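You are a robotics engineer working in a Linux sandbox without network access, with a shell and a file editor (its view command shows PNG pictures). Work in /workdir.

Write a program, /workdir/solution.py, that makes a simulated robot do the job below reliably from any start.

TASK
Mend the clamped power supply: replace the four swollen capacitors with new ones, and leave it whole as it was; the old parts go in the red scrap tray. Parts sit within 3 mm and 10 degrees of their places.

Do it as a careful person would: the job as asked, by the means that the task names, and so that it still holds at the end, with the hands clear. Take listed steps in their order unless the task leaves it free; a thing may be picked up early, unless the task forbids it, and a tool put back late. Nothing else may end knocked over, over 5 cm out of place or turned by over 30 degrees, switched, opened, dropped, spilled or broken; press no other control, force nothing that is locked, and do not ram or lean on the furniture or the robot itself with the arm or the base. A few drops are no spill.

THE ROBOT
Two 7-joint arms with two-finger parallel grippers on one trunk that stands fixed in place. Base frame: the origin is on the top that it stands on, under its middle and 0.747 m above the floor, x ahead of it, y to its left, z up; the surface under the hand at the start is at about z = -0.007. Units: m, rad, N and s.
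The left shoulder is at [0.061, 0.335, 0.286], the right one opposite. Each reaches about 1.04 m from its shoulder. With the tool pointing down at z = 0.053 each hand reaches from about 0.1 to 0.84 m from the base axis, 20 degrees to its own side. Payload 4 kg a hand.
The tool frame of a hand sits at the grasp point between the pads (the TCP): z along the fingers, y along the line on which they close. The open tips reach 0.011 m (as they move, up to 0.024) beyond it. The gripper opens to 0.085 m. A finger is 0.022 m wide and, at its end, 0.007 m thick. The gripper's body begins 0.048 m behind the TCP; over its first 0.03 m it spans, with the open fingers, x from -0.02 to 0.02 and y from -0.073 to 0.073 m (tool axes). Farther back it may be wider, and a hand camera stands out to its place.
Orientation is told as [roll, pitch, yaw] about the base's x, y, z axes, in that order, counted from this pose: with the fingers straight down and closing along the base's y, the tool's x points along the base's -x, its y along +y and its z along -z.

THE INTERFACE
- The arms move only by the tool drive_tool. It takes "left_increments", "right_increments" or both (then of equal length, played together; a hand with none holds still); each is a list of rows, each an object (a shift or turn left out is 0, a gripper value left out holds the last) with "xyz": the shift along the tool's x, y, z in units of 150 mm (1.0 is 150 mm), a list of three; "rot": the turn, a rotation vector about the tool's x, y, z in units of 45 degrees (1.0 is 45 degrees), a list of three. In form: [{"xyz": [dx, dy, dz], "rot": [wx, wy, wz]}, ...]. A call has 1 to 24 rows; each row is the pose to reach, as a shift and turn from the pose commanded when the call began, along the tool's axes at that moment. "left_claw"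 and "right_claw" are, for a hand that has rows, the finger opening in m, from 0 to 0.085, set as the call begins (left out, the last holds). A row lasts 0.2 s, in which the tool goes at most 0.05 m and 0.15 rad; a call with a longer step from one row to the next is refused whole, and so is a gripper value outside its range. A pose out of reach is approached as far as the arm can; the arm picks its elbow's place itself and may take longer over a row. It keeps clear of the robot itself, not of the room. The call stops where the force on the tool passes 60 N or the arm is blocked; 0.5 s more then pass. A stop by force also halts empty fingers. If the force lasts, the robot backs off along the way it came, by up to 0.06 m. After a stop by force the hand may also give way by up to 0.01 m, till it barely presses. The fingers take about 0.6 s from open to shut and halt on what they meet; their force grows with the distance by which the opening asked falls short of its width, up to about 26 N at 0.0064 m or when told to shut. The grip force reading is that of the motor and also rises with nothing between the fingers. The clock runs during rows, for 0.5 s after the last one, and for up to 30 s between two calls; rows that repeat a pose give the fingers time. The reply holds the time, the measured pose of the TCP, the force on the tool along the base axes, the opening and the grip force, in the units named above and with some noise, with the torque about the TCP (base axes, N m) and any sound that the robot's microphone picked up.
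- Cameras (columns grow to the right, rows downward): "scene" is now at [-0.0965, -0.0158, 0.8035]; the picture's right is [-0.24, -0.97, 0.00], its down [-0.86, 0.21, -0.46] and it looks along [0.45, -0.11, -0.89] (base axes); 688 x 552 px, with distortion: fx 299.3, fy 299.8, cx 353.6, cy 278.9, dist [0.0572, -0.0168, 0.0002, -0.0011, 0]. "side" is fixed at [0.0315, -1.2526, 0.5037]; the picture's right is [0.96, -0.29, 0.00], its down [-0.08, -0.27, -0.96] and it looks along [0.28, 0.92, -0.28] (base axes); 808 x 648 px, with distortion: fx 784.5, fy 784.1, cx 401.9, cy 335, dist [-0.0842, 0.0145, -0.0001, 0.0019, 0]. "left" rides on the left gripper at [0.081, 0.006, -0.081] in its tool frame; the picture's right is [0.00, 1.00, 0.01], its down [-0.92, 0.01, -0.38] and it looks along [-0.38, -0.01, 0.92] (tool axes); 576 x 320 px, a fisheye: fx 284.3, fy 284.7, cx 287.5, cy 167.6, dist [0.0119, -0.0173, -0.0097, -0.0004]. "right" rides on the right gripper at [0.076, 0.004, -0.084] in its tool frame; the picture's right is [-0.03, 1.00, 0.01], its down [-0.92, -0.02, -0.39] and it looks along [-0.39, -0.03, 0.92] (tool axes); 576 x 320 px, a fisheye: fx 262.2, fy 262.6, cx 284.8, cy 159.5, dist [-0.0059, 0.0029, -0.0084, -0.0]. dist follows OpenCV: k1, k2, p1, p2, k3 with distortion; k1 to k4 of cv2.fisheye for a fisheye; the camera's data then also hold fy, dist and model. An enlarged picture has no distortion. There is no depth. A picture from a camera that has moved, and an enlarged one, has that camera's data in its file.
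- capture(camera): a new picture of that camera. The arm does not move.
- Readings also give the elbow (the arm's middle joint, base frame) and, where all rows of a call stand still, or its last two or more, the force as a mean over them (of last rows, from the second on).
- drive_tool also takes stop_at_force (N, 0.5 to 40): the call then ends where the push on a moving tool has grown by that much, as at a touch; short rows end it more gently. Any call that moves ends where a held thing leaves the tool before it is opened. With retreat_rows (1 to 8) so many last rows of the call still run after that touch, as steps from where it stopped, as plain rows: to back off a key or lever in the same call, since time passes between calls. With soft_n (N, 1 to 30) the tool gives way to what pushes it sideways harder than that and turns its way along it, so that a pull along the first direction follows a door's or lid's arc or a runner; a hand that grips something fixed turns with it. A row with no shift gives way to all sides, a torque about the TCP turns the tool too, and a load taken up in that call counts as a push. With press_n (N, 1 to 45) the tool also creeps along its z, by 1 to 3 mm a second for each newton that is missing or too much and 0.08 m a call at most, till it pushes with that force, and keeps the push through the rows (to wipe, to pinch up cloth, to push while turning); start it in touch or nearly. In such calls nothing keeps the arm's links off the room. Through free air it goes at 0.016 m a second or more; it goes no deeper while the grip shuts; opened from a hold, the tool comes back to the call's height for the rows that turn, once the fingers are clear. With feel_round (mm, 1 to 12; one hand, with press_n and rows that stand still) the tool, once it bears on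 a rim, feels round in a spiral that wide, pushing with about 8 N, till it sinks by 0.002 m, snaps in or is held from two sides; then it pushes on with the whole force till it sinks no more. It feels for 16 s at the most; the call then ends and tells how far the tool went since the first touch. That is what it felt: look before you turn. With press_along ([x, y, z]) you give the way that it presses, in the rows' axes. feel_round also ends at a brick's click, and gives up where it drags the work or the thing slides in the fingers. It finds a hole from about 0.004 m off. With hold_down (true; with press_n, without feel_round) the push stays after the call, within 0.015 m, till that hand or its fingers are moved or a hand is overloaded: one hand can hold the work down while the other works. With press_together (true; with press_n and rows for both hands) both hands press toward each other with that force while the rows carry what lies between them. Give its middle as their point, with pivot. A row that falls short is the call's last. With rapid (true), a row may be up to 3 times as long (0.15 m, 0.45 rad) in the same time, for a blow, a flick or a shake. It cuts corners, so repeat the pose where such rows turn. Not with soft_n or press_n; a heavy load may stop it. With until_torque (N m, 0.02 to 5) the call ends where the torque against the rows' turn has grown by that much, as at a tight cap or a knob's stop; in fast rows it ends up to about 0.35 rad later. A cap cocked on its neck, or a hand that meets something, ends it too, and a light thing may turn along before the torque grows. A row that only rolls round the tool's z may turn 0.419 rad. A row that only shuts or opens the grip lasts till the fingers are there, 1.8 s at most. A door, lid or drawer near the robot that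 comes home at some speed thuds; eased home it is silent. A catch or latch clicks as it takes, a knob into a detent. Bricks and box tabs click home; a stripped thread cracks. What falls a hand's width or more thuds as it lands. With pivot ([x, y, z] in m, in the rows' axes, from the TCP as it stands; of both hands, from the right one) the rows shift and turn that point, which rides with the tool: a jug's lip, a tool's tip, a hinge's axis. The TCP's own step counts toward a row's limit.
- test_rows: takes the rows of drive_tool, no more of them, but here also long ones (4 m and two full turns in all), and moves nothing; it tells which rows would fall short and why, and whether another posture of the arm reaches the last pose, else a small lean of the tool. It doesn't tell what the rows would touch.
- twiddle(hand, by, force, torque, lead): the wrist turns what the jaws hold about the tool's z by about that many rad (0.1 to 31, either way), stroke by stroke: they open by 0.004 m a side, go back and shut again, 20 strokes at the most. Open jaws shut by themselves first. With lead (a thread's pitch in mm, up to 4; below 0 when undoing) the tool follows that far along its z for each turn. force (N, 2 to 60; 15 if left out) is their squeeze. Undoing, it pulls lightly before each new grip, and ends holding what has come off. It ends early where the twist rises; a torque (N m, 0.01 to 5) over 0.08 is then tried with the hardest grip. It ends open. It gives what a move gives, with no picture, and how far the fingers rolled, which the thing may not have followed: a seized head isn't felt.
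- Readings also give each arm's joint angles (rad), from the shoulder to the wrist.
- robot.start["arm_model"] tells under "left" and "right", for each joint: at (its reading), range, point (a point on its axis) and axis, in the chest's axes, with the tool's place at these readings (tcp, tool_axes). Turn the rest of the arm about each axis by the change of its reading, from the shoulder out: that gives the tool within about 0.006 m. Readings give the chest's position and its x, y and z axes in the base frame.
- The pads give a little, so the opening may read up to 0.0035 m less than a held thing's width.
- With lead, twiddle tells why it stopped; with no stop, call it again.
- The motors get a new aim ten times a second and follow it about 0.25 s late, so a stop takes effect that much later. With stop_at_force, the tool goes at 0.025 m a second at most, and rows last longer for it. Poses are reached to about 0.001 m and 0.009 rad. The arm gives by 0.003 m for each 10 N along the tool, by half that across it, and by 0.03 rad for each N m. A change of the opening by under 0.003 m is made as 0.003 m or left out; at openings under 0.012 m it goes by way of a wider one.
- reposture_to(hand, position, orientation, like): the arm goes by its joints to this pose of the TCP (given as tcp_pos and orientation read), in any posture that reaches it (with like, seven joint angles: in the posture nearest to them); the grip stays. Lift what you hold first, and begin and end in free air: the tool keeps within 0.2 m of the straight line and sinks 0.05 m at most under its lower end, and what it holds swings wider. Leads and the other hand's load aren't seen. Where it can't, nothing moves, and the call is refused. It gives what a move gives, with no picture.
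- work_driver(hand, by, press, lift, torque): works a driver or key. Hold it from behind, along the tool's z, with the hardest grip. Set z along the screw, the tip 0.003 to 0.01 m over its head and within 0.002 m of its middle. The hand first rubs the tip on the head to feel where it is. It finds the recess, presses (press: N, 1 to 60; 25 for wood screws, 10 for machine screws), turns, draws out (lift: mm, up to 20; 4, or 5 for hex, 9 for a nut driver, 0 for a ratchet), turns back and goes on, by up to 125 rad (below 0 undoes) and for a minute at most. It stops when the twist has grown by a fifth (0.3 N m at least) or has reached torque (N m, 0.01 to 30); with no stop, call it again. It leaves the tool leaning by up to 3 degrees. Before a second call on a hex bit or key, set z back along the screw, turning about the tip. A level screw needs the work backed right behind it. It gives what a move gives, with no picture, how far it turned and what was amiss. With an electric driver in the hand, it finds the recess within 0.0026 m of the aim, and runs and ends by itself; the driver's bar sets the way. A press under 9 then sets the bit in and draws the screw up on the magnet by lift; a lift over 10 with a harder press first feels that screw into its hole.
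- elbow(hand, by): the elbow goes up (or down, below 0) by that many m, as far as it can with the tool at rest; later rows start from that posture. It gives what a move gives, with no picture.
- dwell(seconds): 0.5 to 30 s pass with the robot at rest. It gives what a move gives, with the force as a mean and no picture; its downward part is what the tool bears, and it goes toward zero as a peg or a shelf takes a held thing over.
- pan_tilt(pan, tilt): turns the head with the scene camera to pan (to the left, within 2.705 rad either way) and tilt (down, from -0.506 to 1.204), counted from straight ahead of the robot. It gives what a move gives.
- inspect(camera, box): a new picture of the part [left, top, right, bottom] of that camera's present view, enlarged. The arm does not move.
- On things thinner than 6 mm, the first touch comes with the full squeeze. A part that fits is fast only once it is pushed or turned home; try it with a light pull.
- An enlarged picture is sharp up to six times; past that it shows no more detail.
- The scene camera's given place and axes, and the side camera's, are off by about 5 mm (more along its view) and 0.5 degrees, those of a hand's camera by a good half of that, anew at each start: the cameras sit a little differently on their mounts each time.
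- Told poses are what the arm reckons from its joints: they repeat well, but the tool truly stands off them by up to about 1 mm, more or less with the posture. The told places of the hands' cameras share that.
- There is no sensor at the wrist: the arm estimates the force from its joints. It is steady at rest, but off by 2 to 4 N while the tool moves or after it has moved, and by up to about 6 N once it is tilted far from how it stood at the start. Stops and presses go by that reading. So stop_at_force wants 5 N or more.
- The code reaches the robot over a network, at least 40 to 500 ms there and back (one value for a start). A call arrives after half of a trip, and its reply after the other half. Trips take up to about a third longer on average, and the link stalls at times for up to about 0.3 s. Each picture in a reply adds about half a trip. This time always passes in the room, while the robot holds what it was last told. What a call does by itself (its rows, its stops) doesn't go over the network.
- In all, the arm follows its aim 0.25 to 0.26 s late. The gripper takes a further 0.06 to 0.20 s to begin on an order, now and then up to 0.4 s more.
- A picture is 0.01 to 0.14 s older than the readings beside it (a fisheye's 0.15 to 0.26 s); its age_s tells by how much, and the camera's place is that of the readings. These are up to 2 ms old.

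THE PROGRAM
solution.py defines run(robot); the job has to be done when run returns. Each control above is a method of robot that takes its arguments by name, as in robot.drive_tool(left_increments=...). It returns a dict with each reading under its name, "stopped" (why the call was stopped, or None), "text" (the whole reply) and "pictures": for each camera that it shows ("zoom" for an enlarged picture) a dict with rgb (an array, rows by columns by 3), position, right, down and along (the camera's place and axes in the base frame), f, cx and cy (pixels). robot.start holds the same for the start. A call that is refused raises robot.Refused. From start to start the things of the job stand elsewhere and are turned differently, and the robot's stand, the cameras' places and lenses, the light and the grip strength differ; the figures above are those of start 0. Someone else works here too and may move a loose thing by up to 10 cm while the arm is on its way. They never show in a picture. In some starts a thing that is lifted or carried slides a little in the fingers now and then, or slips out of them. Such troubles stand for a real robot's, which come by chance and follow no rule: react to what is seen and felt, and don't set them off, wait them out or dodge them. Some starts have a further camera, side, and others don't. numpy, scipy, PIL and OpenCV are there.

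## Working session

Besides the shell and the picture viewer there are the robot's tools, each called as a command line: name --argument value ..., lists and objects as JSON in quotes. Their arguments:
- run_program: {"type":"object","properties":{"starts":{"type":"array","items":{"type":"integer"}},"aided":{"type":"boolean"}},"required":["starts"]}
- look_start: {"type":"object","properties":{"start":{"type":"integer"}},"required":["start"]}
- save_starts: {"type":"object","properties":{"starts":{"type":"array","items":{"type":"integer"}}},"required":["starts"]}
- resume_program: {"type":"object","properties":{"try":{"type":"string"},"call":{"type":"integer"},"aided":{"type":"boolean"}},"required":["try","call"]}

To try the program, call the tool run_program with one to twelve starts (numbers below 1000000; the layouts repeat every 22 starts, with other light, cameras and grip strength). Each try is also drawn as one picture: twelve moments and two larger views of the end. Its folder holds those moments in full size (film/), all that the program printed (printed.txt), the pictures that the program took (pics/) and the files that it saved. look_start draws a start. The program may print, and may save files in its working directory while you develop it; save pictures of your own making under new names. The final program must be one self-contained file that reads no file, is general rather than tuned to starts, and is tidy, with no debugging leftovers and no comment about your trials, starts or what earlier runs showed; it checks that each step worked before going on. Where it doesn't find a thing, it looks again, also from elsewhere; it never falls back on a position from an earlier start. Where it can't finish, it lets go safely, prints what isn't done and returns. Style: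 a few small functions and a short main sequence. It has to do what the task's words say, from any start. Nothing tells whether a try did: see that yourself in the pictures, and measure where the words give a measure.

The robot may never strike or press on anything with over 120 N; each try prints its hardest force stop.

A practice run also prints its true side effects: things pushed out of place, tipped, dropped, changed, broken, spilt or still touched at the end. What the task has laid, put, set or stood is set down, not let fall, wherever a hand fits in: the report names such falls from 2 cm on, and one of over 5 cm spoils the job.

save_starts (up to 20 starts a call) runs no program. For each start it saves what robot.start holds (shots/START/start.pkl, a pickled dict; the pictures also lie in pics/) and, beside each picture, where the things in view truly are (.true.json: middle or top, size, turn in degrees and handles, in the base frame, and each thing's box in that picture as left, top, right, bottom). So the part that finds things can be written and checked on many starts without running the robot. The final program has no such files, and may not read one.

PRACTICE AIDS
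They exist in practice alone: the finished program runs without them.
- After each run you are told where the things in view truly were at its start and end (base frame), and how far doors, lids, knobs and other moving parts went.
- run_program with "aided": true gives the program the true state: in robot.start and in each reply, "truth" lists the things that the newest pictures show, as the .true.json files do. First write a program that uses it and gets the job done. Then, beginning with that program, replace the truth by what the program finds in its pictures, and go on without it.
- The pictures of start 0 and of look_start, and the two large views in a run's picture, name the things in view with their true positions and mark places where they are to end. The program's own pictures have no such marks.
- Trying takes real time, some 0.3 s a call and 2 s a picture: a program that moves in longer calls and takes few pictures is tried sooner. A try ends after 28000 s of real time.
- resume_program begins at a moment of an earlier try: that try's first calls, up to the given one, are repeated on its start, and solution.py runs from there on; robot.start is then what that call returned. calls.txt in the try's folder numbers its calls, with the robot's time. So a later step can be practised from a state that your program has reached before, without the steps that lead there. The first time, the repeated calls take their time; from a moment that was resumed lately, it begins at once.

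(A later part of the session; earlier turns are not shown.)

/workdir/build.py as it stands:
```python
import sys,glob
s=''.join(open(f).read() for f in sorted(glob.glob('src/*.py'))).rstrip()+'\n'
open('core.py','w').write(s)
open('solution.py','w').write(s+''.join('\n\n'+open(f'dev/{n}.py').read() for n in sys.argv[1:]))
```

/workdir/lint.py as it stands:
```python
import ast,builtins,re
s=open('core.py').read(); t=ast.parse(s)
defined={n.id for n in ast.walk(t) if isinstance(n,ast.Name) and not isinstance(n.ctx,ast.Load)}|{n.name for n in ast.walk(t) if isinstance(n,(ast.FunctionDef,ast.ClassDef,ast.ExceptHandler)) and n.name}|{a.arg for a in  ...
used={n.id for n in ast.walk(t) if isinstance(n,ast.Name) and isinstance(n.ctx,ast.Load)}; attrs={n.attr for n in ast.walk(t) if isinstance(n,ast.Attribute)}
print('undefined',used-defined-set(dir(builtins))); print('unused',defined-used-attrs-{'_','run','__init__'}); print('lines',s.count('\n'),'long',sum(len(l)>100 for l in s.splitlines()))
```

```bash
cd /workdir && python build.py && python lint.py && grep -n -i "open(\|pickle\|truth\|debug\|imwrite\|print(" solution.py; md5sum solution.py; tail -16 solution.py
```

```text
undefined set()
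unused set()
lines 1506 long 0
1504:        print(f"Not done ({setback}): {'; '.join(to_do)}.")
202d10b4934d216573d5298fecb2a228  solution.py
    return step(cell)


def run(robot):
    cell = Cell(robot)
    to_do = {"find the power supply and the tray": survey}
    to_do.update({f"scrap the swollen {name}": partial(remove_old, name=name) for name in SEATS})
    to_do.update({f"fit a new {name}": partial(fit_new, name=name) for name in SEATS})
    try:
        for task in list(to_do):
            persist(cell, to_do[task])
            del to_do[task]
    except (Setback, robot.Refused) as setback:
        print(f"Not done ({setback}): {'; '.join(to_do)}.")
    finally:
        let_go(cell)
```

run_program --starts '[308,309,310,311,312,313,314,315,316,317,318,319]'

```text
start 308: the program ran to its end; ended at 861 s after 394 calls; force stops 0; side effects: none; picture: runs/037_start308/film.png
truly, at the start (base frame, m): new capacitor middle [0.476, 0.014, 0.015], turned 108.0 degrees; new capacitor middle [0.264, -0.302, 0.015], turned 77.0 degrees; new capacitor middle [0.47, -0.31, 0.001], turned -63.0 degrees; new capacitor middle [0.558, -0.245, 0.012], turned 155.0 degrees; swollen capacitor middle [0.347, -0.043, 0.041], turned -84.0 degrees; swollen capacitor middle [0.4, -0.037, 0.041], turned -84.0 degrees; swollen capacitor middle [0.32, -0.145, 0.039], turned -84.0 degrees; swollen capacitor middle [0.368, -0.14, 0.039], turned -84.0 degrees; red scrap tray top [0.34, 0.264, 0.008], turned 99.0 degrees; capacitor leaflet middle [0.62, 0.027, 0.127], turned -84.0 degrees; blue job board middle [0.464, 0.058, 0.004], turned -84.0 degrees; clamped power supply middle [0.362, -0.083, 0.026], turned -84.0 degrees; red scrap tray middle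 [0.34, 0.264, 0.022], turned 99.0 degrees
truly, at the end (base frame, m): new capacitor middle [0.4, -0.037, 0.04], turned -84.0 degrees; new capacitor middle [0.347, -0.043, 0.04], turned -84.0 degrees; new capacitor middle [0.32, -0.145, 0.038], turned -84.0 degrees; new capacitor middle [0.368, -0.14, 0.039], turned -84.0 degrees; swollen capacitor middle [0.345, 0.311, 0.019], turned 55.0 degrees; swollen capacitor middle [0.365, 0.254, 0.02], turned 52.0 degrees; swollen capacitor middle [0.319, 0.281, 0.016], turned -136.0 degrees; swollen capacitor middle [0.323, 0.236, 0.016], turned 44.0 degrees; red scrap tray top [0.34, 0.264, 0.008], turned 99.0 degrees

start 309: the program ran to its end; ended at 757 s after 403 calls; force stops 0; side effects: none; picture: runs/037_start309/film.png
truly, at the start (base frame, m): new capacitor middle [0.187, 0.089, 0.022], turned 176.0 degrees; new capacitor middle [0.137, -0.134, 0.011], turned 47.0 degrees; new capacitor middle [0.171, 0.0, 0.012], turned -180.0 degrees; new capacitor middle [0.174, -0.157, 0.012], turned -131.0 degrees; swollen capacitor middle [0.466, 0.003, 0.049], turned 176.0 degrees; swollen capacitor middle [0.462, -0.053, 0.049], turned 176.0 degrees; swollen capacitor middle [0.365, 0.049, 0.047], turned 176.0 degrees; swollen capacitor middle [0.361, -0.001, 0.047], turned 176.0 degrees; red scrap tray top [0.754, -0.052, 0.014], turned -44.0 degrees; capacitor leaflet middle [0.5, -0.306, 0.139], turned -180.0 degrees; clamped power supply middle [0.421, -0.006, 0.033], turned 176.0 degrees; blue job board middle [0.548, -0.147, 0.01], turned -180.0 degrees
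truly, at the end (base frame, m): new capacitor middle [0.466, 0.003, 0.048], turned 176.0 degrees; new capacitor middle [0.462, -0.053, 0.048], turned 176.0 degrees; new capacitor middle [0.361, -0.001, 0.046], turned 176.0 degrees; new capacitor middle [0.365, 0.049, 0.046], turned 176.0 degrees; swollen capacitor middle [0.736, -0.027, 0.027], turned -145.0 degrees; swollen capacitor middle [0.717, -0.063, 0.027], turned -144.0 degrees; swollen capacitor middle [0.77, -0.08, 0.023], turned -150.0 degrees; swollen capacitor middle [0.793, -0.048, 0.023], turned -149.0 degrees; red scrap tray top [0.754, -0.052, 0.014], turned -44.0 degrees

start 310: the program ran to its end; ended at 762 s after 396 calls; force stops 0; side effects: none; picture: runs/037_start310/film.png
truly, at the start (base frame, m): new capacitor middle [0.165, -0.224, 0.024], turned 24.0 degrees; new capacitor middle [0.259, 0.042, 0.024], turned 13.0 degrees; new capacitor middle [0.278, 0.114, 0.02], turned -117.0 degrees; new capacitor middle [0.147, 0.044, 0.016], turned -143.0 degrees; swollen capacitor middle [0.435, -0.009, 0.052], turned -180.0 degrees; swollen capacitor middle [0.436, -0.067, 0.052], turned -180.0 degrees; swollen capacitor middle [0.329, 0.03, 0.049], turned -180.0 degrees; swollen capacitor middle [0.329, -0.022, 0.049], turned -180.0 degrees; red scrap tray top [0.738, -0.05, 0.016], turned -113.0 degrees; capacitor leaflet middle [0.482, -0.307, 0.134], turned -180.0 degrees; blue job board middle [0.53, -0.145, 0.011], turned -180.0 degrees; clamped power supply middle [0.391, -0.022, 0.035], turned -180.0 degrees
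truly, at the end (base frame, m): new capacitor middle [0.436, -0.067, 0.05], turned -180.0 degrees; new capacitor middle [0.435, -0.009, 0.05], turned -180.0 degrees; new capacitor middle [0.329, -0.022, 0.048], turned -180.0 degrees; new capacitor middle [0.329, 0.029, 0.048], turned -180.0 degrees; swollen capacitor middle [0.746, -0.076, 0.028], turned -162.0 degrees; swollen capacitor middle [0.728, -0.024, 0.028], turned -171.0 degrees; swollen capacitor middle [0.696, -0.07, 0.025], turned 19.0 degrees; swollen capacitor middle [0.773, -0.045, 0.025], turned 19.0 degrees; red scrap tray top [0.738, -0.05, 0.016], turned -113.0 degrees

start 311: the program ran to its end; ended at 873 s after 449 calls; force stops 0; side effects: none; picture: runs/037_start311/film.png
truly, at the start (base frame, m): new capacitor middle [0.327, -0.177, 0.021], turned 101.0 degrees; new capacitor middle [0.158, -0.099, 0.009], turned -169.0 degrees; new capacitor middle [0.389, -0.153, 0.017], turned 129.0 degrees; new capacitor middle [0.178, -0.033, 0.017], turned 93.0 degrees; swollen capacitor middle [0.443, 0.035, 0.047], turned -163.0 degrees; swollen capacitor middle [0.459, -0.018, 0.047], turned -163.0 degrees; swollen capacitor middle [0.334, 0.042, 0.045], turned -163.0 degrees; swollen capacitor middle [0.348, -0.006, 0.045], turned -163.0 degrees; red scrap tray top [0.736, 0.006, 0.012], turned 151.0 degrees; capacitor leaflet middle [0.506, -0.268, 0.134], turned -176.0 degrees; clamped power supply middle [0.405, 0.011, 0.031], turned -163.0 degrees; blue job board middle [0.542, -0.109, 0.009], turned -176.0 degrees; red scrap tray middle [0.736, 0.006, 0.025], turned 151.0 degrees
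truly, at the end (base frame, m): new capacitor middle [0.443, 0.036, 0.046], turned -163.0 degrees; new capacitor middle [0.459, -0.018, 0.046], turned -163.0 degrees; new capacitor middle [0.334, 0.042, 0.044], turned -163.0 degrees; new capacitor middle [0.348, -0.005, 0.044], turned -163.0 degrees; swollen capacitor middle [0.716, 0.001, 0.024], turned -174.0 degrees; swollen capacitor middle [0.741, 0.052, 0.024], turned -179.0 degrees; swollen capacitor middle [0.772, 0.021, 0.021], turned -3.0 degrees; swollen capacitor middle [0.697, -0.019, 0.021], turned 3.0 degrees; red scrap tray top [0.736, 0.006, 0.012], turned 151.0 degrees

start 312: the program ran to its end; ended at 803 s after 396 calls; force stops 0; side effects: none; picture: runs/037_start312/film.png
truly, at the start (base frame, m): new capacitor middle [0.431, -0.139, 0.018], turned -22.0 degrees; new capacitor middle [0.152, -0.184, 0.018], turned 175.0 degrees; new capacitor middle [0.353, -0.418, 0.002], turned -104.0 degrees; new capacitor middle [0.253, -0.027, 0.015], turned 43.0 degrees; swollen capacitor middle [0.28, -0.118, 0.046], turned -94.0 degrees; swollen capacitor middle [0.337, -0.122, 0.046], turned -94.0 degrees; swollen capacitor middle [0.233, -0.221, 0.043], turned -94.0 degrees; swollen capacitor middle [0.284, -0.224, 0.043], turned -94.0 degrees; red scrap tray top [0.341, 0.174, 0.01], turned 95.0 degrees; capacitor leaflet middle [0.58, -0.096, 0.133], turned -94.0 degrees; blue job board middle [0.422, -0.034, 0.006], turned -94.0 degrees; red scrap tray middle [0.341, 0.174, 0.024], turned 95.0 degrees; clamped power supply middle [0.288, -0.163, 0.029], turned -94.0 degrees
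truly, at the end (base frame, m): new capacitor middle [0.337, -0.122, 0.044], turned -94.0 degrees; new capacitor middle [0.28, -0.118, 0.044], turned -94.0 degrees; new capacitor middle [0.232, -0.221, 0.042], turned -94.0 degrees; new capacitor middle [0.284, -0.224, 0.042], turned -94.0 degrees; swollen capacitor middle [0.347, 0.145, 0.022], turned 146.0 degrees; swollen capacitor middle [0.36, 0.191, 0.022], turned -35.0 degrees; swollen capacitor middle [0.314, 0.162, 0.019], turned -31.0 degrees; swollen capacitor middle [0.312, 0.202, 0.019], turned -33.0 degrees; red scrap tray top [0.34, 0.174, 0.01], turned 95.0 degrees

start 313: the program ran to its end; ended at 772 s after 433 calls; force stops 0; side effects: none; picture: runs/037_start313/film.png
truly, at the start (base frame, m): new capacitor middle [0.197, 0.116, 0.016], turned -120.0 degrees; new capacitor middle [0.467, -0.142, 0.016], turned -136.0 degrees; new capacitor middle [0.176, 0.01, 0.013], turned 28.0 degrees; new capacitor middle [0.331, 0.132, 0.013], turned -101.0 degrees; swollen capacitor middle [0.452, 0.01, 0.044], turned -177.0 degrees; swollen capacitor middle [0.455, -0.048, 0.044], turned -177.0 degrees; swollen capacitor middle [0.343, 0.044, 0.042], turned -177.0 degrees; swollen capacitor middle [0.346, -0.008, 0.042], turned -177.0 degrees; red scrap tray top [0.774, 0.009, 0.008], turned -157.0 degrees; capacitor leaflet middle [0.505, -0.283, 0.13], turned -177.0 degrees; blue job board middle [0.546, -0.118, 0.004], turned -177.0 degrees; clamped power supply middle [0.408, -0.005, 0.027], turned -177.0 degrees; red scrap tray middle [0.774, 0.009, 0.022], turned -157.0 degrees
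truly, at the end (base frame, m): new capacitor middle [0.452, 0.009, 0.042], turned -177.0 degrees; new capacitor middle [0.455, -0.048, 0.042], turned -177.0 degrees; new capacitor middle [0.343, 0.044, 0.04], turned -177.0 degrees; new capacitor middle [0.346, -0.008, 0.04], turned -177.0 degrees; swollen capacitor middle [0.764, -0.014, 0.02], turned -163.0 degrees; swollen capacitor middle [0.74, 0.033, 0.02], turned -167.0 degrees; swollen capacitor middle [0.774, 0.059, 0.017], turned 19.0 degrees; swollen capacitor middle [0.798, 0.007, 0.017], turned 19.0 degrees; red scrap tray top [0.774, 0.009, 0.008], turned -157.0 degrees

start 314: the program ran to its end; ended at 794 s after 391 calls; force stops 0; side effects: none; picture: runs/037_start314/film.png
truly, at the start (base frame, m): new capacitor middle [0.129, 0.143, 0.007], turned -20.0 degrees; new capacitor middle [0.176, -0.071, 0.007], turned 97.0 degrees; new capacitor middle [0.365, 0.111, 0.004], turned 6.0 degrees; new capacitor middle [0.301, 0.109, 0.004], turned 24.0 degrees; swollen capacitor middle [0.469, -0.049, 0.044], turned 174.0 degrees; swollen capacitor middle [0.463, -0.102, 0.044], turned 174.0 degrees; swollen capacitor middle [0.375, -0.001, 0.042], turned 174.0 degrees; swollen capacitor middle [0.37, -0.049, 0.042], turned 174.0 degrees; red scrap tray top [0.735, -0.089, 0.01], turned 168.0 degrees; capacitor leaflet middle [0.485, -0.322, 0.13], turned 177.0 degrees; clamped power supply middle [0.427, -0.055, 0.029], turned 174.0 degrees; blue job board middle [0.539, -0.173, 0.007], turned 177.0 degrees
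truly, at the end (base frame, m): new capacitor middle [0.464, -0.102, 0.043], turned 174.0 degrees; new capacitor middle [0.469, -0.049, 0.042], turned 174.0 degrees; new capacitor middle [0.375, -0.001, 0.041], turned 174.0 degrees; new capacitor middle [0.37, -0.049, 0.041], turned 174.0 degrees; swollen capacitor middle [0.71, -0.105, 0.022], turned -154.0 degrees; swollen capacitor middle [0.716, -0.069, 0.022], turned -145.0 degrees; swollen capacitor middle [0.761, -0.058, 0.019], turned 27.0 degrees; swollen capacitor middle [0.75, -0.106, 0.019], turned -149.0 degrees; red scrap tray top [0.735, -0.089, 0.01], turned 168.0 degrees

start 315: the program ran to its end; ended at 660 s after 355 calls; force stops 0; side effects: none; picture: runs/037_start315/film.png
truly, at the start (base frame, m): new capacitor middle [0.405, -0.155, 0.015], turned 10.0 degrees; new capacitor middle [0.364, 0.144, 0.015], turned -86.0 degrees; new capacitor middle [0.365, -0.154, 0.011], turned -62.0 degrees; new capacitor middle [0.289, 0.209, -0.001], turned 94.0 degrees; swollen capacitor middle [0.432, 0.014, 0.042], turned -169.0 degrees; swollen capacitor middle [0.443, -0.042, 0.042], turned -169.0 degrees; swollen capacitor middle [0.321, 0.032, 0.04], turned -169.0 degrees; swollen capacitor middle [0.331, -0.018, 0.04], turned -169.0 degrees; red scrap tray top [0.75, 0.017, 0.006], turned -5.0 degrees; capacitor leaflet middle [0.521, -0.274, 0.133], turned -175.0 degrees; clamped power supply middle [0.391, -0.006, 0.026], turned -169.0 degrees; blue job board middle [0.556, -0.109, 0.002], turned -175.0 degrees
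truly, at the end (base frame, m): new capacitor middle [0.432, 0.014, 0.04], turned -169.0 degrees; new capacitor middle [0.443, -0.043, 0.04], turned -169.0 degrees; new capacitor middle [0.321, 0.032, 0.038], turned -169.0 degrees; new capacitor middle [0.331, -0.018, 0.038], turned -169.0 degrees; swollen capacitor middle [0.732, 0.004, 0.018], turned 6.0 degrees; swollen capacitor middle [0.775, 0.045, 0.018], turned 176.0 degrees; swollen capacitor middle [0.75, 0.035, 0.015], turned -2.0 degrees; swollen capacitor middle [0.77, -0.017, 0.015], turned -2.0 degrees; red scrap tray top [0.75, 0.017, 0.006], turned -5.0 degrees

start 316: the program ran to its end; ended at 755 s after 398 calls; force stops 0; side effects: none; picture: runs/037_start316/film.png
truly, at the start (base frame, m): new capacitor middle [0.14, 0.016, 0.009], turned -108.0 degrees; new capacitor middle [0.172, 0.174, 0.009], turned -58.0 degrees; new capacitor middle [0.253, -0.18, 0.017], turned -63.0 degrees; new capacitor middle [0.378, -0.168, 0.017], turned 21.0 degrees; swollen capacitor middle [0.432, -0.003, 0.046], turned 178.0 degrees; swollen capacitor middle [0.431, -0.057, 0.046], turned 178.0 degrees; swollen capacitor middle [0.334, 0.037, 0.044], turned 178.0 degrees; swollen capacitor middle [0.333, -0.011, 0.044], turned 178.0 degrees; red scrap tray top [0.705, -0.035, 0.013], turned -84.0 degrees; capacitor leaflet middle [0.488, -0.289, 0.136], turned -179.0 degrees; clamped power supply middle [0.39, -0.013, 0.031], turned 178.0 degrees; blue job board middle [0.531, -0.136, 0.008], turned -179.0 degrees; red scrap tray middle [0.705, -0.035, 0.026], turned -84.0 degrees
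truly, at the end (base frame, m): new capacitor middle [0.432, -0.003, 0.045], turned 178.0 degrees; new capacitor middle [0.431, -0.057, 0.044], turned 178.0 degrees; new capacitor middle [0.334, 0.037, 0.042], turned 178.0 degrees; new capacitor middle [0.333, -0.011, 0.042], turned 178.0 degrees; swollen capacitor middle [0.682, -0.048, 0.024], turned -10.0 degrees; swollen capacitor middle [0.706, -0.006, 0.024], turned -177.0 degrees; swollen capacitor middle [0.668, -0.008, 0.021], turned -1.0 degrees; swollen capacitor middle [0.738, -0.056, 0.021], turned -175.0 degrees; red scrap tray top [0.705, -0.036, 0.013], turned -84.0 degrees

start 317: the program ran to its end; ended at 855 s after 431 calls; force stops 0; side effects: none; picture: runs/037_start317/film.png
truly, at the start (base frame, m): new capacitor middle [0.168, 0.14, 0.011], turned -17.0 degrees; new capacitor middle [0.239, 0.15, 0.011], turned 72.0 degrees; new capacitor middle [0.342, -0.136, 0.019], turned 155.0 degrees; new capacitor middle [0.118, 0.085, 0.007], turned -142.0 degrees; swollen capacitor middle [0.413, 0.001, 0.048], turned -177.0 degrees; swollen capacitor middle [0.416, -0.053, 0.048], turned -177.0 degrees; swollen capacitor middle [0.311, 0.033, 0.046], turned -177.0 degrees; swollen capacitor middle [0.313, -0.016, 0.046], turned -177.0 degrees; red scrap tray top [0.687, -0.022, 0.014], turned 86.0 degrees; capacitor leaflet middle [0.469, -0.278, 0.142], turned -177.0 degrees; blue job board middle [0.508, -0.123, 0.01], turned -177.0 degrees; clamped power supply middle [0.371, -0.013, 0.033], turned -177.0 degrees; red scrap tray middle [0.687, -0.022, 0.029], turned 86.0 degrees
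truly, at the end (base frame, m): new capacitor middle [0.413, 0.001, 0.046], turned -177.0 degrees; new capacitor middle [0.416, -0.053, 0.046], turned -177.0 degrees; new capacitor middle [0.311, 0.033, 0.045], turned -177.0 degrees; new capacitor middle [0.314, -0.016, 0.045], turned -177.0 degrees; swollen capacitor middle [0.665, 0.009, 0.026], turned 4.0 degrees; swollen capacitor middle [0.705, 0.003, 0.026], turned -180.0 degrees; swollen capacitor middle [0.671, -0.043, 0.023], turned -179.0 degrees; swollen capacitor middle [0.711, -0.048, 0.023], turned -4.0 degrees; red scrap tray top [0.687, -0.022, 0.014], turned 86.0 degrees

start 318: the program ran to its end; ended at 1210 s after 517 calls; force stops 0; side effects: none; picture: runs/037_start318/film.png
truly, at the start (base frame, m): new capacitor middle [0.237, -0.313, 0.022], turned 167.0 degrees; new capacitor middle [0.511, -0.158, 0.022], turned 109.0 degrees; new capacitor middle [0.222, -0.205, 0.019], turned 171.0 degrees; new capacitor middle [0.256, -0.271, 0.019], turned -17.0 degrees; swollen capacitor middle [0.343, -0.063, 0.049], turned -86.0 degrees; swollen capacitor middle [0.399, -0.06, 0.049], turned -86.0 degrees; swollen capacitor middle [0.312, -0.169, 0.047], turned -86.0 degrees; swollen capacitor middle [0.361, -0.165, 0.047], turned -86.0 degrees; red scrap tray top [0.334, 0.237, 0.014], turned -84.0 degrees; capacitor leaflet middle [0.628, -0.001, 0.136], turned -86.0 degrees; blue job board middle [0.468, 0.037, 0.01], turned -86.0 degrees; clamped power supply middle [0.357, -0.106, 0.033], turned -86.0 degrees; red scrap tray middle [0.334, 0.237, 0.028], turned -84.0 degrees
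truly, at the end (base frame, m): new capacitor middle [0.343, -0.063, 0.047], turned -86.0 degrees; new capacitor middle [0.399, -0.059, 0.047], turned -86.0 degrees; new capacitor middle [0.36, -0.165, 0.046], turned -86.0 degrees; new capacitor middle [0.311, -0.168, 0.046], turned -86.0 degrees; swollen capacitor middle [0.327, 0.198, 0.026], turned -9.0 degrees; swollen capacitor middle [0.387, 0.212, 0.026], turned -12.0 degrees; swollen capacitor middle [0.325, 0.258, 0.023], turned -10.0 degrees; swollen capacitor middle [0.361, 0.256, 0.023], turned 170.0 degrees; red scrap tray top [0.334, 0.237, 0.014], turned -84.0 degrees

start 319: the program ran to its end; ended at 744 s after 366 calls; force stops 0; side effects: none; picture: runs/037_start319/film.png
truly, at the start (base frame, m): new capacitor middle [0.502, -0.068, 0.019], turned -149.0 degrees; new capacitor middle [0.505, -0.153, 0.019], turned 83.0 degrees; new capacitor middle [0.478, -0.011, 0.016], turned 81.0 degrees; new capacitor middle [0.544, -0.321, 0.004], turned -168.0 degrees; swollen capacitor middle [0.341, -0.043, 0.045], turned -86.0 degrees; swollen capacitor middle [0.395, -0.038, 0.045], turned -86.0 degrees; swollen capacitor middle [0.312, -0.144, 0.042], turned -86.0 degrees; swollen capacitor middle [0.36, -0.14, 0.042], turned -86.0 degrees; red scrap tray top [0.332, 0.248, 0.011], turned 95.0 degrees; capacitor leaflet middle [0.615, 0.021, 0.133], turned -86.0 degrees; blue job board middle [0.461, 0.055, 0.007], turned -86.0 degrees; clamped power supply middle [0.356, -0.083, 0.029], turned -86.0 degrees; red scrap tray middle [0.332, 0.248, 0.025], turned 95.0 degrees
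truly, at the end (base frame, m): new capacitor middle [0.341, -0.043, 0.044], turned -86.0 degrees; new capacitor middle [0.395, -0.039, 0.043], turned -86.0 degrees; new capacitor middle [0.312, -0.144, 0.042], turned -86.0 degrees; new capacitor middle [0.36, -0.14, 0.041], turned -86.0 degrees; swollen capacitor middle [0.351, 0.258, 0.023], turned 113.0 degrees; swollen capacitor middle [0.304, 0.231, 0.023], turned 119.0 degrees; swollen capacitor middle [0.332, 0.297, 0.019], turned -77.0 degrees; swollen capacitor middle [0.283, 0.263, 0.02], turned 105.0 degrees; red scrap tray top [0.333, 0.248, 0.011], turned 95.0 degrees
```

```bash
cd /workdir; wc -c runs/037*/printed.txt; ls runs/037_start319/film
```

```text
0 runs/037_start308/printed.txt
0 runs/037_start309/printed.txt
0 runs/037_start310/printed.txt
0 runs/037_start311/printed.txt
0 runs/037_start312/printed.txt
0 runs/037_start313/printed.txt
0 runs/037_start314/printed.txt
0 runs/037_start315/printed.txt
0 runs/037_start316/printed.txt
0 runs/037_start317/printed.txt
0 runs/037_start318/printed.txt
0 runs/037_start319/printed.txt
0 total
00_0s.png
01_29s.png
02_63s.png
03_84s.png
04_116s.png
05_168s.png
06_209s.png
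07_311s.png
08_385s.png
09_486s.png
10_676s.png
11_744s.png
```

View /workdir/runs/037_start319/film.png

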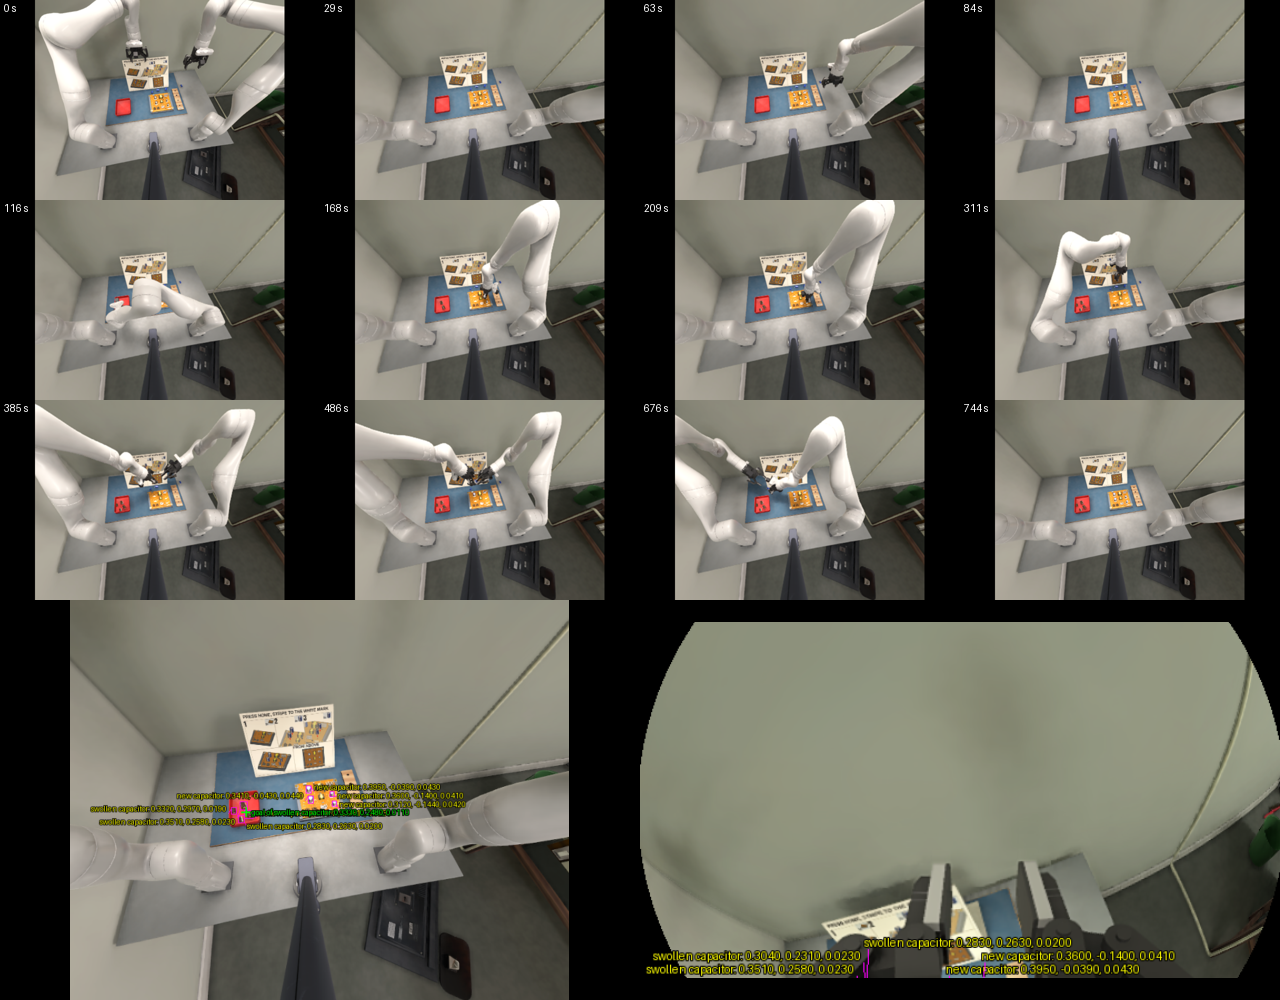

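run_program --starts '[320,321,322,323,324,325,326,327,328,329,40517,781234]'

```text
start 320: the program ran to its end; ended at 950 s after 454 calls; force stops 0; side effects: none; picture: runs/038_start320/film.png
truly, at the start (base frame, m): new capacitor middle [0.164, -0.271, 0.017], turned -28.0 degrees; new capacitor middle [0.452, -0.181, 0.017], turned -22.0 degrees; new capacitor middle [0.171, -0.355, 0.013], turned 112.0 degrees; new capacitor middle [0.23, -0.387, 0.002], turned -138.0 degrees; swollen capacitor middle [0.294, -0.087, 0.044], turned -92.0 degrees; swollen capacitor middle [0.35, -0.089, 0.044], turned -92.0 degrees; swollen capacitor middle [0.252, -0.189, 0.041], turned -92.0 degrees; swollen capacitor middle [0.302, -0.19, 0.041], turned -92.0 degrees; red scrap tray top [0.339, 0.209, 0.009], turned 84.0 degrees; capacitor leaflet middle [0.588, -0.064, 0.129], turned -92.0 degrees; blue job board middle [0.432, -0.01, 0.005], turned -92.0 degrees; clamped power supply middle [0.304, -0.131, 0.028], turned -92.0 degrees; red scrap tray middle [0.339, 0.209, 0.021], turned 84.0 degrees
truly, at the end (base frame, m): new capacitor middle [0.294, -0.087, 0.042], turned -92.0 degrees; new capacitor middle [0.35, -0.089, 0.042], turned -92.0 degrees; new capacitor middle [0.252, -0.189, 0.04], turned -92.0 degrees; new capacitor middle [0.303, -0.19, 0.041], turned -92.0 degrees; swollen capacitor middle [0.327, 0.175, 0.021], turned -25.0 degrees; swollen capacitor middle [0.366, 0.181, 0.021], turned 151.0 degrees; swollen capacitor middle [0.31, 0.217, 0.017], turned 155.0 degrees; swollen capacitor middle [0.347, 0.227, 0.017], turned -33.0 degrees; red scrap tray top [0.339, 0.209, 0.009], turned 84.0 degrees

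start 321: the program ran to its end; ended at 839 s after 426 calls; force stops 0; side effects: none; picture: runs/038_start321/film.png
truly, at the start (base frame, m): new capacitor middle [0.225, -0.383, 0.009], turned -101.0 degrees; new capacitor middle [0.385, -0.37, 0.009], turned 179.0 degrees; new capacitor middle [0.181, -0.151, 0.017], turned 71.0 degrees; new capacitor middle [0.308, -0.291, 0.033], turned 65.0 degrees; swollen capacitor middle [0.307, -0.091, 0.048], turned -86.0 degrees; swollen capacitor middle [0.362, -0.087, 0.048], turned -86.0 degrees; swollen capacitor middle [0.276, -0.196, 0.045], turned -86.0 degrees; swollen capacitor middle [0.326, -0.192, 0.045], turned -86.0 degrees; red scrap tray top [0.312, 0.229, 0.013], turned 99.0 degrees; capacitor leaflet middle [0.592, -0.04, 0.134], turned -90.0 degrees; blue job board middle [0.435, 0.009, 0.009], turned -90.0 degrees; clamped power supply middle [0.321, -0.133, 0.032], turned -86.0 degrees
truly, at the end (base frame, m): new capacitor middle [0.307, -0.09, 0.046], turned -86.0 degrees; new capacitor middle [0.362, -0.087, 0.046], turned -86.0 degrees; new capacitor middle [0.276, -0.196, 0.044], turned -86.0 degrees; new capacitor middle [0.326, -0.192, 0.044], turned -86.0 degrees; swollen capacitor middle [0.311, 0.199, 0.025], turned -9.0 degrees; swollen capacitor middle [0.348, 0.216, 0.024], turned -8.0 degrees; swollen capacitor middle [0.321, 0.241, 0.021], turned -10.0 degrees; swollen capacitor middle [0.283, 0.245, 0.021], turned -19.0 degrees; red scrap tray top [0.312, 0.229, 0.013], turned 99.0 degrees

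start 322: the program ran to its end; ended at 714 s after 365 calls; force stops 0; side effects: none; picture: runs/038_start322/film.png
truly, at the start (base frame, m): new capacitor middle [0.477, -0.286, 0.015], turned 96.0 degrees; new capacitor middle [0.501, -0.16, 0.015], turned 136.0 degrees; new capacitor middle [0.518, -0.107, 0.011], turned 38.0 degrees; new capacitor middle [0.56, -0.261, 0.011], turned 51.0 degrees; swollen capacitor middle [0.334, -0.038, 0.043], turned -85.0 degrees; swollen capacitor middle [0.391, -0.033, 0.043], turned -85.0 degrees; swollen capacitor middle [0.304, -0.148, 0.04], turned -85.0 degrees; swollen capacitor middle [0.356, -0.143, 0.04], turned -85.0 degrees; red scrap tray top [0.34, 0.292, 0.006], turned 110.0 degrees; capacitor leaflet middle [0.631, 0.046, 0.134], turned -85.0 degrees; blue job board middle [0.464, 0.08, 0.002], turned -85.0 degrees; red scrap tray middle [0.34, 0.292, 0.019], turned 110.0 degrees; clamped power supply middle [0.35, -0.082, 0.026], turned -85.0 degrees
truly, at the end (base frame, m): new capacitor middle [0.334, -0.038, 0.041], turned -85.0 degrees; new capacitor middle [0.392, -0.033, 0.041], turned -85.0 degrees; new capacitor middle [0.304, -0.148, 0.039], turned -85.0 degrees; new capacitor middle [0.356, -0.143, 0.039], turned -85.0 degrees; swollen capacitor middle [0.325, 0.241, 0.018], turned 36.0 degrees; swollen capacitor middle [0.369, 0.313, 0.018], turned 46.0 degrees; swollen capacitor middle [0.375, 0.267, 0.015], turned 45.0 degrees; swollen capacitor middle [0.319, 0.302, 0.015], turned 45.0 degrees; red scrap tray top [0.34, 0.292, 0.006], turned 110.0 degrees

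start 323: the program ran to its end; ended at 781 s after 404 calls; force stops 0; side effects: none; picture: runs/038_start323/film.png
truly, at the start (base frame, m): new capacitor middle [0.201, -0.244, 0.018], turned 106.0 degrees; new capacitor middle [0.213, -0.315, 0.018], turned -117.0 degrees; new capacitor middle [0.312, -0.332, 0.021], turned -96.0 degrees; new capacitor middle [0.487, -0.137, 0.014], turned -23.0 degrees; swollen capacitor middle [0.336, -0.082, 0.045], turned -90.0 degrees; swollen capacitor middle [0.392, -0.082, 0.045], turned -90.0 degrees; swollen capacitor middle [0.298, -0.186, 0.042], turned -90.0 degrees; swollen capacitor middle [0.348, -0.185, 0.042], turned -90.0 degrees; red scrap tray top [0.356, 0.238, 0.01], turned 89.0 degrees; capacitor leaflet middle [0.62, -0.029, 0.13], turned -90.0 degrees; blue job board middle [0.462, 0.018, 0.006], turned -90.0 degrees; clamped power supply middle [0.348, -0.125, 0.029], turned -90.0 degrees; red scrap tray middle [0.356, 0.238, 0.024], turned 89.0 degrees
truly, at the end (base frame, m): new capacitor middle [0.392, -0.082, 0.043], turned -90.0 degrees; new capacitor middle [0.336, -0.082, 0.043], turned -90.0 degrees; new capacitor middle [0.298, -0.186, 0.041], turned -90.0 degrees; new capacitor middle [0.348, -0.185, 0.041], turned -90.0 degrees; swollen capacitor middle [0.349, 0.206, 0.022], turned -12.0 degrees; swollen capacitor middle [0.387, 0.215, 0.022], turned -7.0 degrees; swollen capacitor middle [0.366, 0.259, 0.018], turned -11.0 degrees; swollen capacitor middle [0.331, 0.264, 0.018], turned -17.0 degrees; red scrap tray top [0.356, 0.238, 0.01], turned 89.0 degrees

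start 324: the program ran to its end; ended at 762 s after 397 calls; force stops 0; side effects: none; picture: runs/038_start324/film.png
truly, at the start (base frame, m): new capacitor middle [0.502, -0.089, 0.016], turned -68.0 degrees; new capacitor middle [0.307, -0.379, 0.011], turned -71.0 degrees; new capacitor middle [0.149, -0.226, 0.009], turned 27.0 degrees; new capacitor middle [0.205, -0.164, 0.013], turned -177.0 degrees; swollen capacitor middle [0.34, -0.076, 0.044], turned -90.0 degrees; swollen capacitor middle [0.398, -0.076, 0.044], turned -90.0 degrees; swollen capacitor middle [0.301, -0.183, 0.042], turned -90.0 degrees; swollen capacitor middle [0.352, -0.183, 0.042], turned -90.0 degrees; red scrap tray top [0.359, 0.242, 0.007], turned 94.0 degrees; clamped power supply middle [0.352, -0.121, 0.027], turned -90.0 degrees; blue job board middle [0.476, 0.02, 0.004], turned -90.0 degrees; capacitor leaflet middle [0.64, -0.029, 0.134], turned -90.0 degrees; red scrap tray middle [0.359, 0.242, 0.02], turned 94.0 degrees
truly, at the end (base frame, m): new capacitor middle [0.398, -0.076, 0.043], turned -90.0 degrees; new capacitor middle [0.339, -0.076, 0.043], turned -90.0 degrees; new capacitor middle [0.301, -0.183, 0.04], turned -90.0 degrees; new capacitor middle [0.352, -0.183, 0.041], turned -90.0 degrees; swollen capacitor middle [0.345, 0.207, 0.02], turned -8.0 degrees; swollen capacitor middle [0.385, 0.216, 0.02], turned -27.0 degrees; swollen capacitor middle [0.329, 0.25, 0.016], turned -15.0 degrees; swollen capacitor middle [0.365, 0.253, 0.016], turned -11.0 degrees; red scrap tray top [0.359, 0.242, 0.007], turned 94.0 degrees

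start 325: the program ran to its end; ended at 802 s after 403 calls; force stops 0; side effects: none; picture: runs/038_start325/film.png
truly, at the start (base frame, m): new capacitor middle [0.464, -0.211, 0.014], turned 151.0 degrees; new capacitor middle [0.432, -0.395, 0.002], turned -93.0 degrees; new capacitor middle [0.509, -0.411, -0.001], turned -146.0 degrees; new capacitor middle [0.34, -0.396, -0.001], turned 179.0 degrees; swollen capacitor middle [0.32, -0.105, 0.041], turned -93.0 degrees; swollen capacitor middle [0.376, -0.108, 0.041], turned -93.0 degrees; swollen capacitor middle [0.276, -0.207, 0.039], turned -93.0 degrees; swollen capacitor middle [0.326, -0.209, 0.039], turned -93.0 degrees; red scrap tray top [0.368, 0.184, 0.005], turned 80.0 degrees; capacitor leaflet middle [0.613, -0.076, 0.127], turned -93.0 degrees; blue job board middle [0.457, -0.02, 0.002], turned -93.0 degrees; clamped power supply middle [0.329, -0.149, 0.025], turned -93.0 degrees; red scrap tray middle [0.368, 0.184, 0.018], turned 80.0 degrees
truly, at the end (base frame, m): new capacitor middle [0.376, -0.108, 0.04], turned -93.0 degrees; new capacitor middle [0.32, -0.105, 0.039], turned -93.0 degrees; new capacitor middle [0.327, -0.21, 0.038], turned -93.0 degrees; new capacitor middle [0.276, -0.207, 0.037], turned -93.0 degrees; swollen capacitor middle [0.345, 0.149, 0.018], turned -25.0 degrees; swollen capacitor middle [0.389, 0.15, 0.018], turned -29.0 degrees; swollen capacitor middle [0.352, 0.203, 0.014], turned -26.0 degrees; swollen capacitor middle [0.384, 0.208, 0.014], turned -31.0 degrees; red scrap tray top [0.368, 0.184, 0.005], turned 80.0 degrees

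start 326: the program ran to its end; ended at 829 s after 399 calls; force stops 0; side effects: none; picture: runs/038_start326/film.png
truly, at the start (base frame, m): new capacitor middle [0.205, -0.186, 0.022], turned -106.0 degrees; new capacitor middle [0.125, 0.005, 0.011], turned 57.0 degrees; new capacitor middle [0.183, 0.134, 0.007], turned -46.0 degrees; new capacitor middle [0.245, -0.081, 0.019], turned -6.0 degrees; swollen capacitor middle [0.409, -0.02, 0.049], turned -170.0 degrees; swollen capacitor middle [0.419, -0.074, 0.049], turned -170.0 degrees; swollen capacitor middle [0.302, -0.001, 0.046], turned -170.0 degrees; swollen capacitor middle [0.311, -0.05, 0.046], turned -170.0 degrees; red scrap tray top [0.729, -0.033, 0.014], turned -130.0 degrees; capacitor leaflet middle [0.46, -0.302, 0.138], turned 180.0 degrees; blue job board middle [0.508, -0.146, 0.01], turned 180.0 degrees; clamped power supply middle [0.369, -0.039, 0.033], turned -170.0 degrees
truly, at the end (base frame, m): new capacitor middle [0.409, -0.021, 0.048], turned -170.0 degrees; new capacitor middle [0.419, -0.075, 0.047], turned -170.0 degrees; new capacitor middle [0.311, -0.049, 0.045], turned -170.0 degrees; new capacitor middle [0.302, -0.001, 0.045], turned -170.0 degrees; swollen capacitor middle [0.705, -0.056, 0.026], turned -170.0 degrees; swollen capacitor middle [0.712, -0.006, 0.026], turned -173.0 degrees; swollen capacitor middle [0.75, -0.063, 0.023], turned -1.0 degrees; swollen capacitor middle [0.746, -0.022, 0.023], turned 4.0 degrees; red scrap tray top [0.729, -0.033, 0.014], turned -130.0 degrees

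start 327: the program ran to its end; ended at 762 s after 413 calls; force stops 0; side effects: none; picture: runs/038_start327/film.png
truly, at the start (base frame, m): new capacitor middle [0.299, -0.402, 0.011], turned -88.0 degrees; new capacitor middle [0.475, -0.205, 0.017], turned 94.0 degrees; new capacitor middle [0.503, -0.301, 0.013], turned -176.0 degrees; new capacitor middle [0.356, -0.51, 0.002], turned -78.0 degrees; swollen capacitor middle [0.342, -0.111, 0.044], turned -101.0 degrees; swollen capacitor middle [0.397, -0.121, 0.044], turned -101.0 degrees; swollen capacitor middle [0.286, -0.205, 0.041], turned -101.0 degrees; swollen capacitor middle [0.335, -0.214, 0.041], turned -101.0 degrees; red scrap tray top [0.373, 0.178, 0.009], turned 85.0 degrees; capacitor leaflet middle [0.614, -0.082, 0.129], turned -93.0 degrees; blue job board middle [0.46, -0.028, 0.005], turned -93.0 degrees; clamped power supply middle [0.346, -0.155, 0.028], turned -101.0 degrees; red scrap tray middle [0.373, 0.178, 0.022], turned 85.0 degrees
truly, at the end (base frame, m): new capacitor middle [0.342, -0.111, 0.042], turned -100.0 degrees; new capacitor middle [0.397, -0.121, 0.042], turned -100.0 degrees; new capacitor middle [0.286, -0.205, 0.04], turned -100.0 degrees; new capacitor middle [0.335, -0.214, 0.04], turned -100.0 degrees; swollen capacitor middle [0.346, 0.151, 0.021], turned 144.0 degrees; swollen capacitor middle [0.395, 0.156, 0.021], turned -35.0 degrees; swollen capacitor middle [0.402, 0.201, 0.017], turned -31.0 degrees; swollen capacitor middle [0.343, 0.213, 0.017], turned 147.0 degrees; red scrap tray top [0.373, 0.178, 0.009], turned 85.0 degrees

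start 328: the program ran to its end; ended at 958 s after 419 calls; force stops 0; side effects: none; picture: runs/038_start328/film.png
truly, at the start (base frame, m): new capacitor middle [0.494, -0.194, 0.018], turned 42.0 degrees; new capacitor middle [0.317, -0.34, 0.018], turned -89.0 degrees; new capacitor middle [0.234, -0.304, 0.014], turned 1.0 degrees; new capacitor middle [0.41, -0.338, 0.014], turned -48.0 degrees; swollen capacitor middle [0.353, -0.064, 0.045], turned -96.0 degrees; swollen capacitor middle [0.41, -0.07, 0.045], turned -96.0 degrees; swollen capacitor middle [0.302, -0.165, 0.043], turned -96.0 degrees; swollen capacitor middle [0.354, -0.171, 0.043], turned -96.0 degrees; red scrap tray top [0.357, 0.24, 0.009], turned 101.0 degrees; capacitor leaflet middle [0.628, -0.02, 0.134], turned -89.0 degrees; blue job board middle [0.464, 0.027, 0.005], turned -89.0 degrees; clamped power supply middle [0.36, -0.109, 0.029], turned -96.0 degrees; red scrap tray middle [0.357, 0.24, 0.023], turned 101.0 degrees
truly, at the end (base frame, m): new capacitor middle [0.411, -0.07, 0.043], turned -96.0 degrees; new capacitor middle [0.353, -0.064, 0.043], turned -96.0 degrees; new capacitor middle [0.302, -0.165, 0.042], turned -96.0 degrees; new capacitor middle [0.353, -0.171, 0.041], turned -96.0 degrees; swollen capacitor middle [0.354, 0.207, 0.022], turned 159.0 degrees; swollen capacitor middle [0.414, 0.216, 0.022], turned -14.0 degrees; swollen capacitor middle [0.352, 0.262, 0.018], turned -10.0 degrees; swollen capacitor middle [0.392, 0.261, 0.018], turned -10.0 degrees; red scrap tray top [0.357, 0.24, 0.009], turned 101.0 degrees

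start 329: the program ran to its end; ended at 733 s after 380 calls; force stops 0; side effects: none; picture: runs/038_start329/film.png
truly, at the start (base frame, m): new capacitor middle [0.263, -0.167, 0.017], turned 11.0 degrees; new capacitor middle [0.268, 0.098, 0.017], turned -74.0 degrees; new capacitor middle [0.072, -0.14, 0.002], turned 153.0 degrees; new capacitor middle [0.12, -0.074, 0.002], turned -22.0 degrees; swollen capacitor middle [0.425, -0.026, 0.044], turned 179.0 degrees; swollen capacitor middle [0.423, -0.082, 0.044], turned 179.0 degrees; swollen capacitor middle [0.322, 0.016, 0.042], turned 179.0 degrees; swollen capacitor middle [0.32, -0.035, 0.042], turned 179.0 degrees; red scrap tray top [0.703, -0.052, 0.009], turned 57.0 degrees; capacitor leaflet middle [0.448, -0.327, 0.13], turned 178.0 degrees; blue job board middle [0.503, -0.17, 0.005], turned 178.0 degrees; clamped power supply middle [0.381, -0.036, 0.028], turned 179.0 degrees; red scrap tray middle [0.703, -0.052, 0.022], turned 57.0 degrees
truly, at the end (base frame, m): new capacitor middle [0.425, -0.025, 0.043], turned 178.0 degrees; new capacitor middle [0.424, -0.082, 0.043], turned 178.0 degrees; new capacitor middle [0.321, -0.034, 0.041], turned 178.0 degrees; new capacitor middle [0.322, 0.016, 0.041], turned 179.0 degrees; swollen capacitor middle [0.699, -0.08, 0.021], turned -179.0 degrees; swollen capacitor middle [0.654, -0.028, 0.021], turned 0.0 degrees; swollen capacitor middle [0.718, -0.033, 0.018], turned 4.0 degrees; swollen capacitor middle [0.776, -0.054, 0.017], turned 176.0 degrees; red scrap tray top [0.703, -0.052, 0.009], turned 57.0 degrees

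start 40517: the program ran to its end; ended at 759 s after 381 calls; force stops 0; side effects: none; picture: runs/038_start40517/film.png
truly, at the start (base frame, m): new capacitor middle [0.201, -0.244, 0.018], turned 106.0 degrees; new capacitor middle [0.213, -0.315, 0.018], turned -117.0 degrees; new capacitor middle [0.312, -0.332, 0.021], turned -96.0 degrees; new capacitor middle [0.487, -0.137, 0.014], turned -23.0 degrees; swollen capacitor middle [0.336, -0.082, 0.045], turned -90.0 degrees; swollen capacitor middle [0.392, -0.082, 0.045], turned -90.0 degrees; swollen capacitor middle [0.298, -0.186, 0.042], turned -90.0 degrees; swollen capacitor middle [0.348, -0.185, 0.042], turned -90.0 degrees; red scrap tray top [0.356, 0.238, 0.01], turned 89.0 degrees; capacitor leaflet middle [0.62, -0.029, 0.13], turned -90.0 degrees; blue job board middle [0.462, 0.018, 0.006], turned -90.0 degrees; clamped power supply middle [0.348, -0.125, 0.029], turned -90.0 degrees; red scrap tray middle [0.356, 0.238, 0.024], turned 89.0 degrees
truly, at the end (base frame, m): new capacitor middle [0.336, -0.082, 0.043], turned -90.0 degrees; new capacitor middle [0.393, -0.082, 0.044], turned -90.0 degrees; new capacitor middle [0.298, -0.186, 0.041], turned -90.0 degrees; new capacitor middle [0.348, -0.185, 0.042], turned -90.0 degrees; swollen capacitor middle [0.341, 0.213, 0.022], turned -14.0 degrees; swollen capacitor middle [0.381, 0.218, 0.022], turned -13.0 degrees; swollen capacitor middle [0.388, 0.256, 0.018], turned -10.0 degrees; swollen capacitor middle [0.351, 0.258, 0.018], turned -19.0 degrees; red scrap tray top [0.356, 0.238, 0.01], turned 89.0 degrees

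start 781234: the program ran to its end; ended at 717 s after 358 calls; force stops 0; side effects: none; picture: runs/038_start781234/film.png
truly, at the start (base frame, m): new capacitor middle [0.477, -0.286, 0.015], turned 96.0 degrees; new capacitor middle [0.501, -0.16, 0.015], turned 136.0 degrees; new capacitor middle [0.518, -0.107, 0.011], turned 38.0 degrees; new capacitor middle [0.56, -0.261, 0.011], turned 51.0 degrees; swollen capacitor middle [0.334, -0.038, 0.043], turned -85.0 degrees; swollen capacitor middle [0.391, -0.033, 0.043], turned -85.0 degrees; swollen capacitor middle [0.304, -0.148, 0.04], turned -85.0 degrees; swollen capacitor middle [0.356, -0.143, 0.04], turned -85.0 degrees; red scrap tray top [0.34, 0.292, 0.006], turned 110.0 degrees; capacitor leaflet middle [0.631, 0.046, 0.134], turned -85.0 degrees; blue job board middle [0.464, 0.08, 0.002], turned -85.0 degrees; clamped power supply middle [0.35, -0.082, 0.026], turned -85.0 degrees; red scrap tray middle [0.34, 0.292, 0.019], turned 110.0 degrees
truly, at the end (base frame, m): new capacitor middle [0.334, -0.038, 0.041], turned -85.0 degrees; new capacitor middle [0.392, -0.033, 0.041], turned -85.0 degrees; new capacitor middle [0.304, -0.148, 0.039], turned -85.0 degrees; new capacitor middle [0.356, -0.143, 0.039], turned -85.0 degrees; swollen capacitor middle [0.314, 0.237, 0.018], turned 37.0 degrees; swollen capacitor middle [0.359, 0.31, 0.018], turned 41.0 degrees; swollen capacitor middle [0.368, 0.265, 0.015], turned -134.0 degrees; swollen capacitor middle [0.315, 0.29, 0.015], turned 42.0 degrees; red scrap tray top [0.34, 0.292, 0.006], turned 110.0 degrees
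```

```bash
cd /workdir; cat runs/038*/printed.txt | wc -c; md5sum solution.py runs/038_start329/solution.py; cat runs/03[78]*/calls.txt | awk '{$1="";$2="";print}' | sort | uniq -c; ls runs/037_start318/pics | wc -l; ls runs/037_start318/pics | sed -n '1,6p'; ls runs/037_start318/pics | tail -3; for d in runs/03[78]*; do echo -n "${d##*start}:$(grep -c pan_tilt $d/calls.txt) "; done
```

```text
0
202d10b4934d216573d5298fecb2a228  solution.py
202d10b4934d216573d5298fecb2a228  runs/038_start329/solution.py
   5159   s drive_tool
   2362   s inspect
    149   s pan_tilt
   2026   s reposture_to
296
000_left.json
000_left.png
000_right.json
000_right.png
000_scene.json
000_scene.png
571_zoom.png
573_zoom.json
573_zoom.png
308:6 309:6 310:7 311:7 312:6 313:6 314:6 315:6 316:6 317:6 318:6 319:6 320:7 321:6 322:7 323:7 324:6 325:6 326:6 327:6 328:6 329:6 40517:6 781234:6 
```

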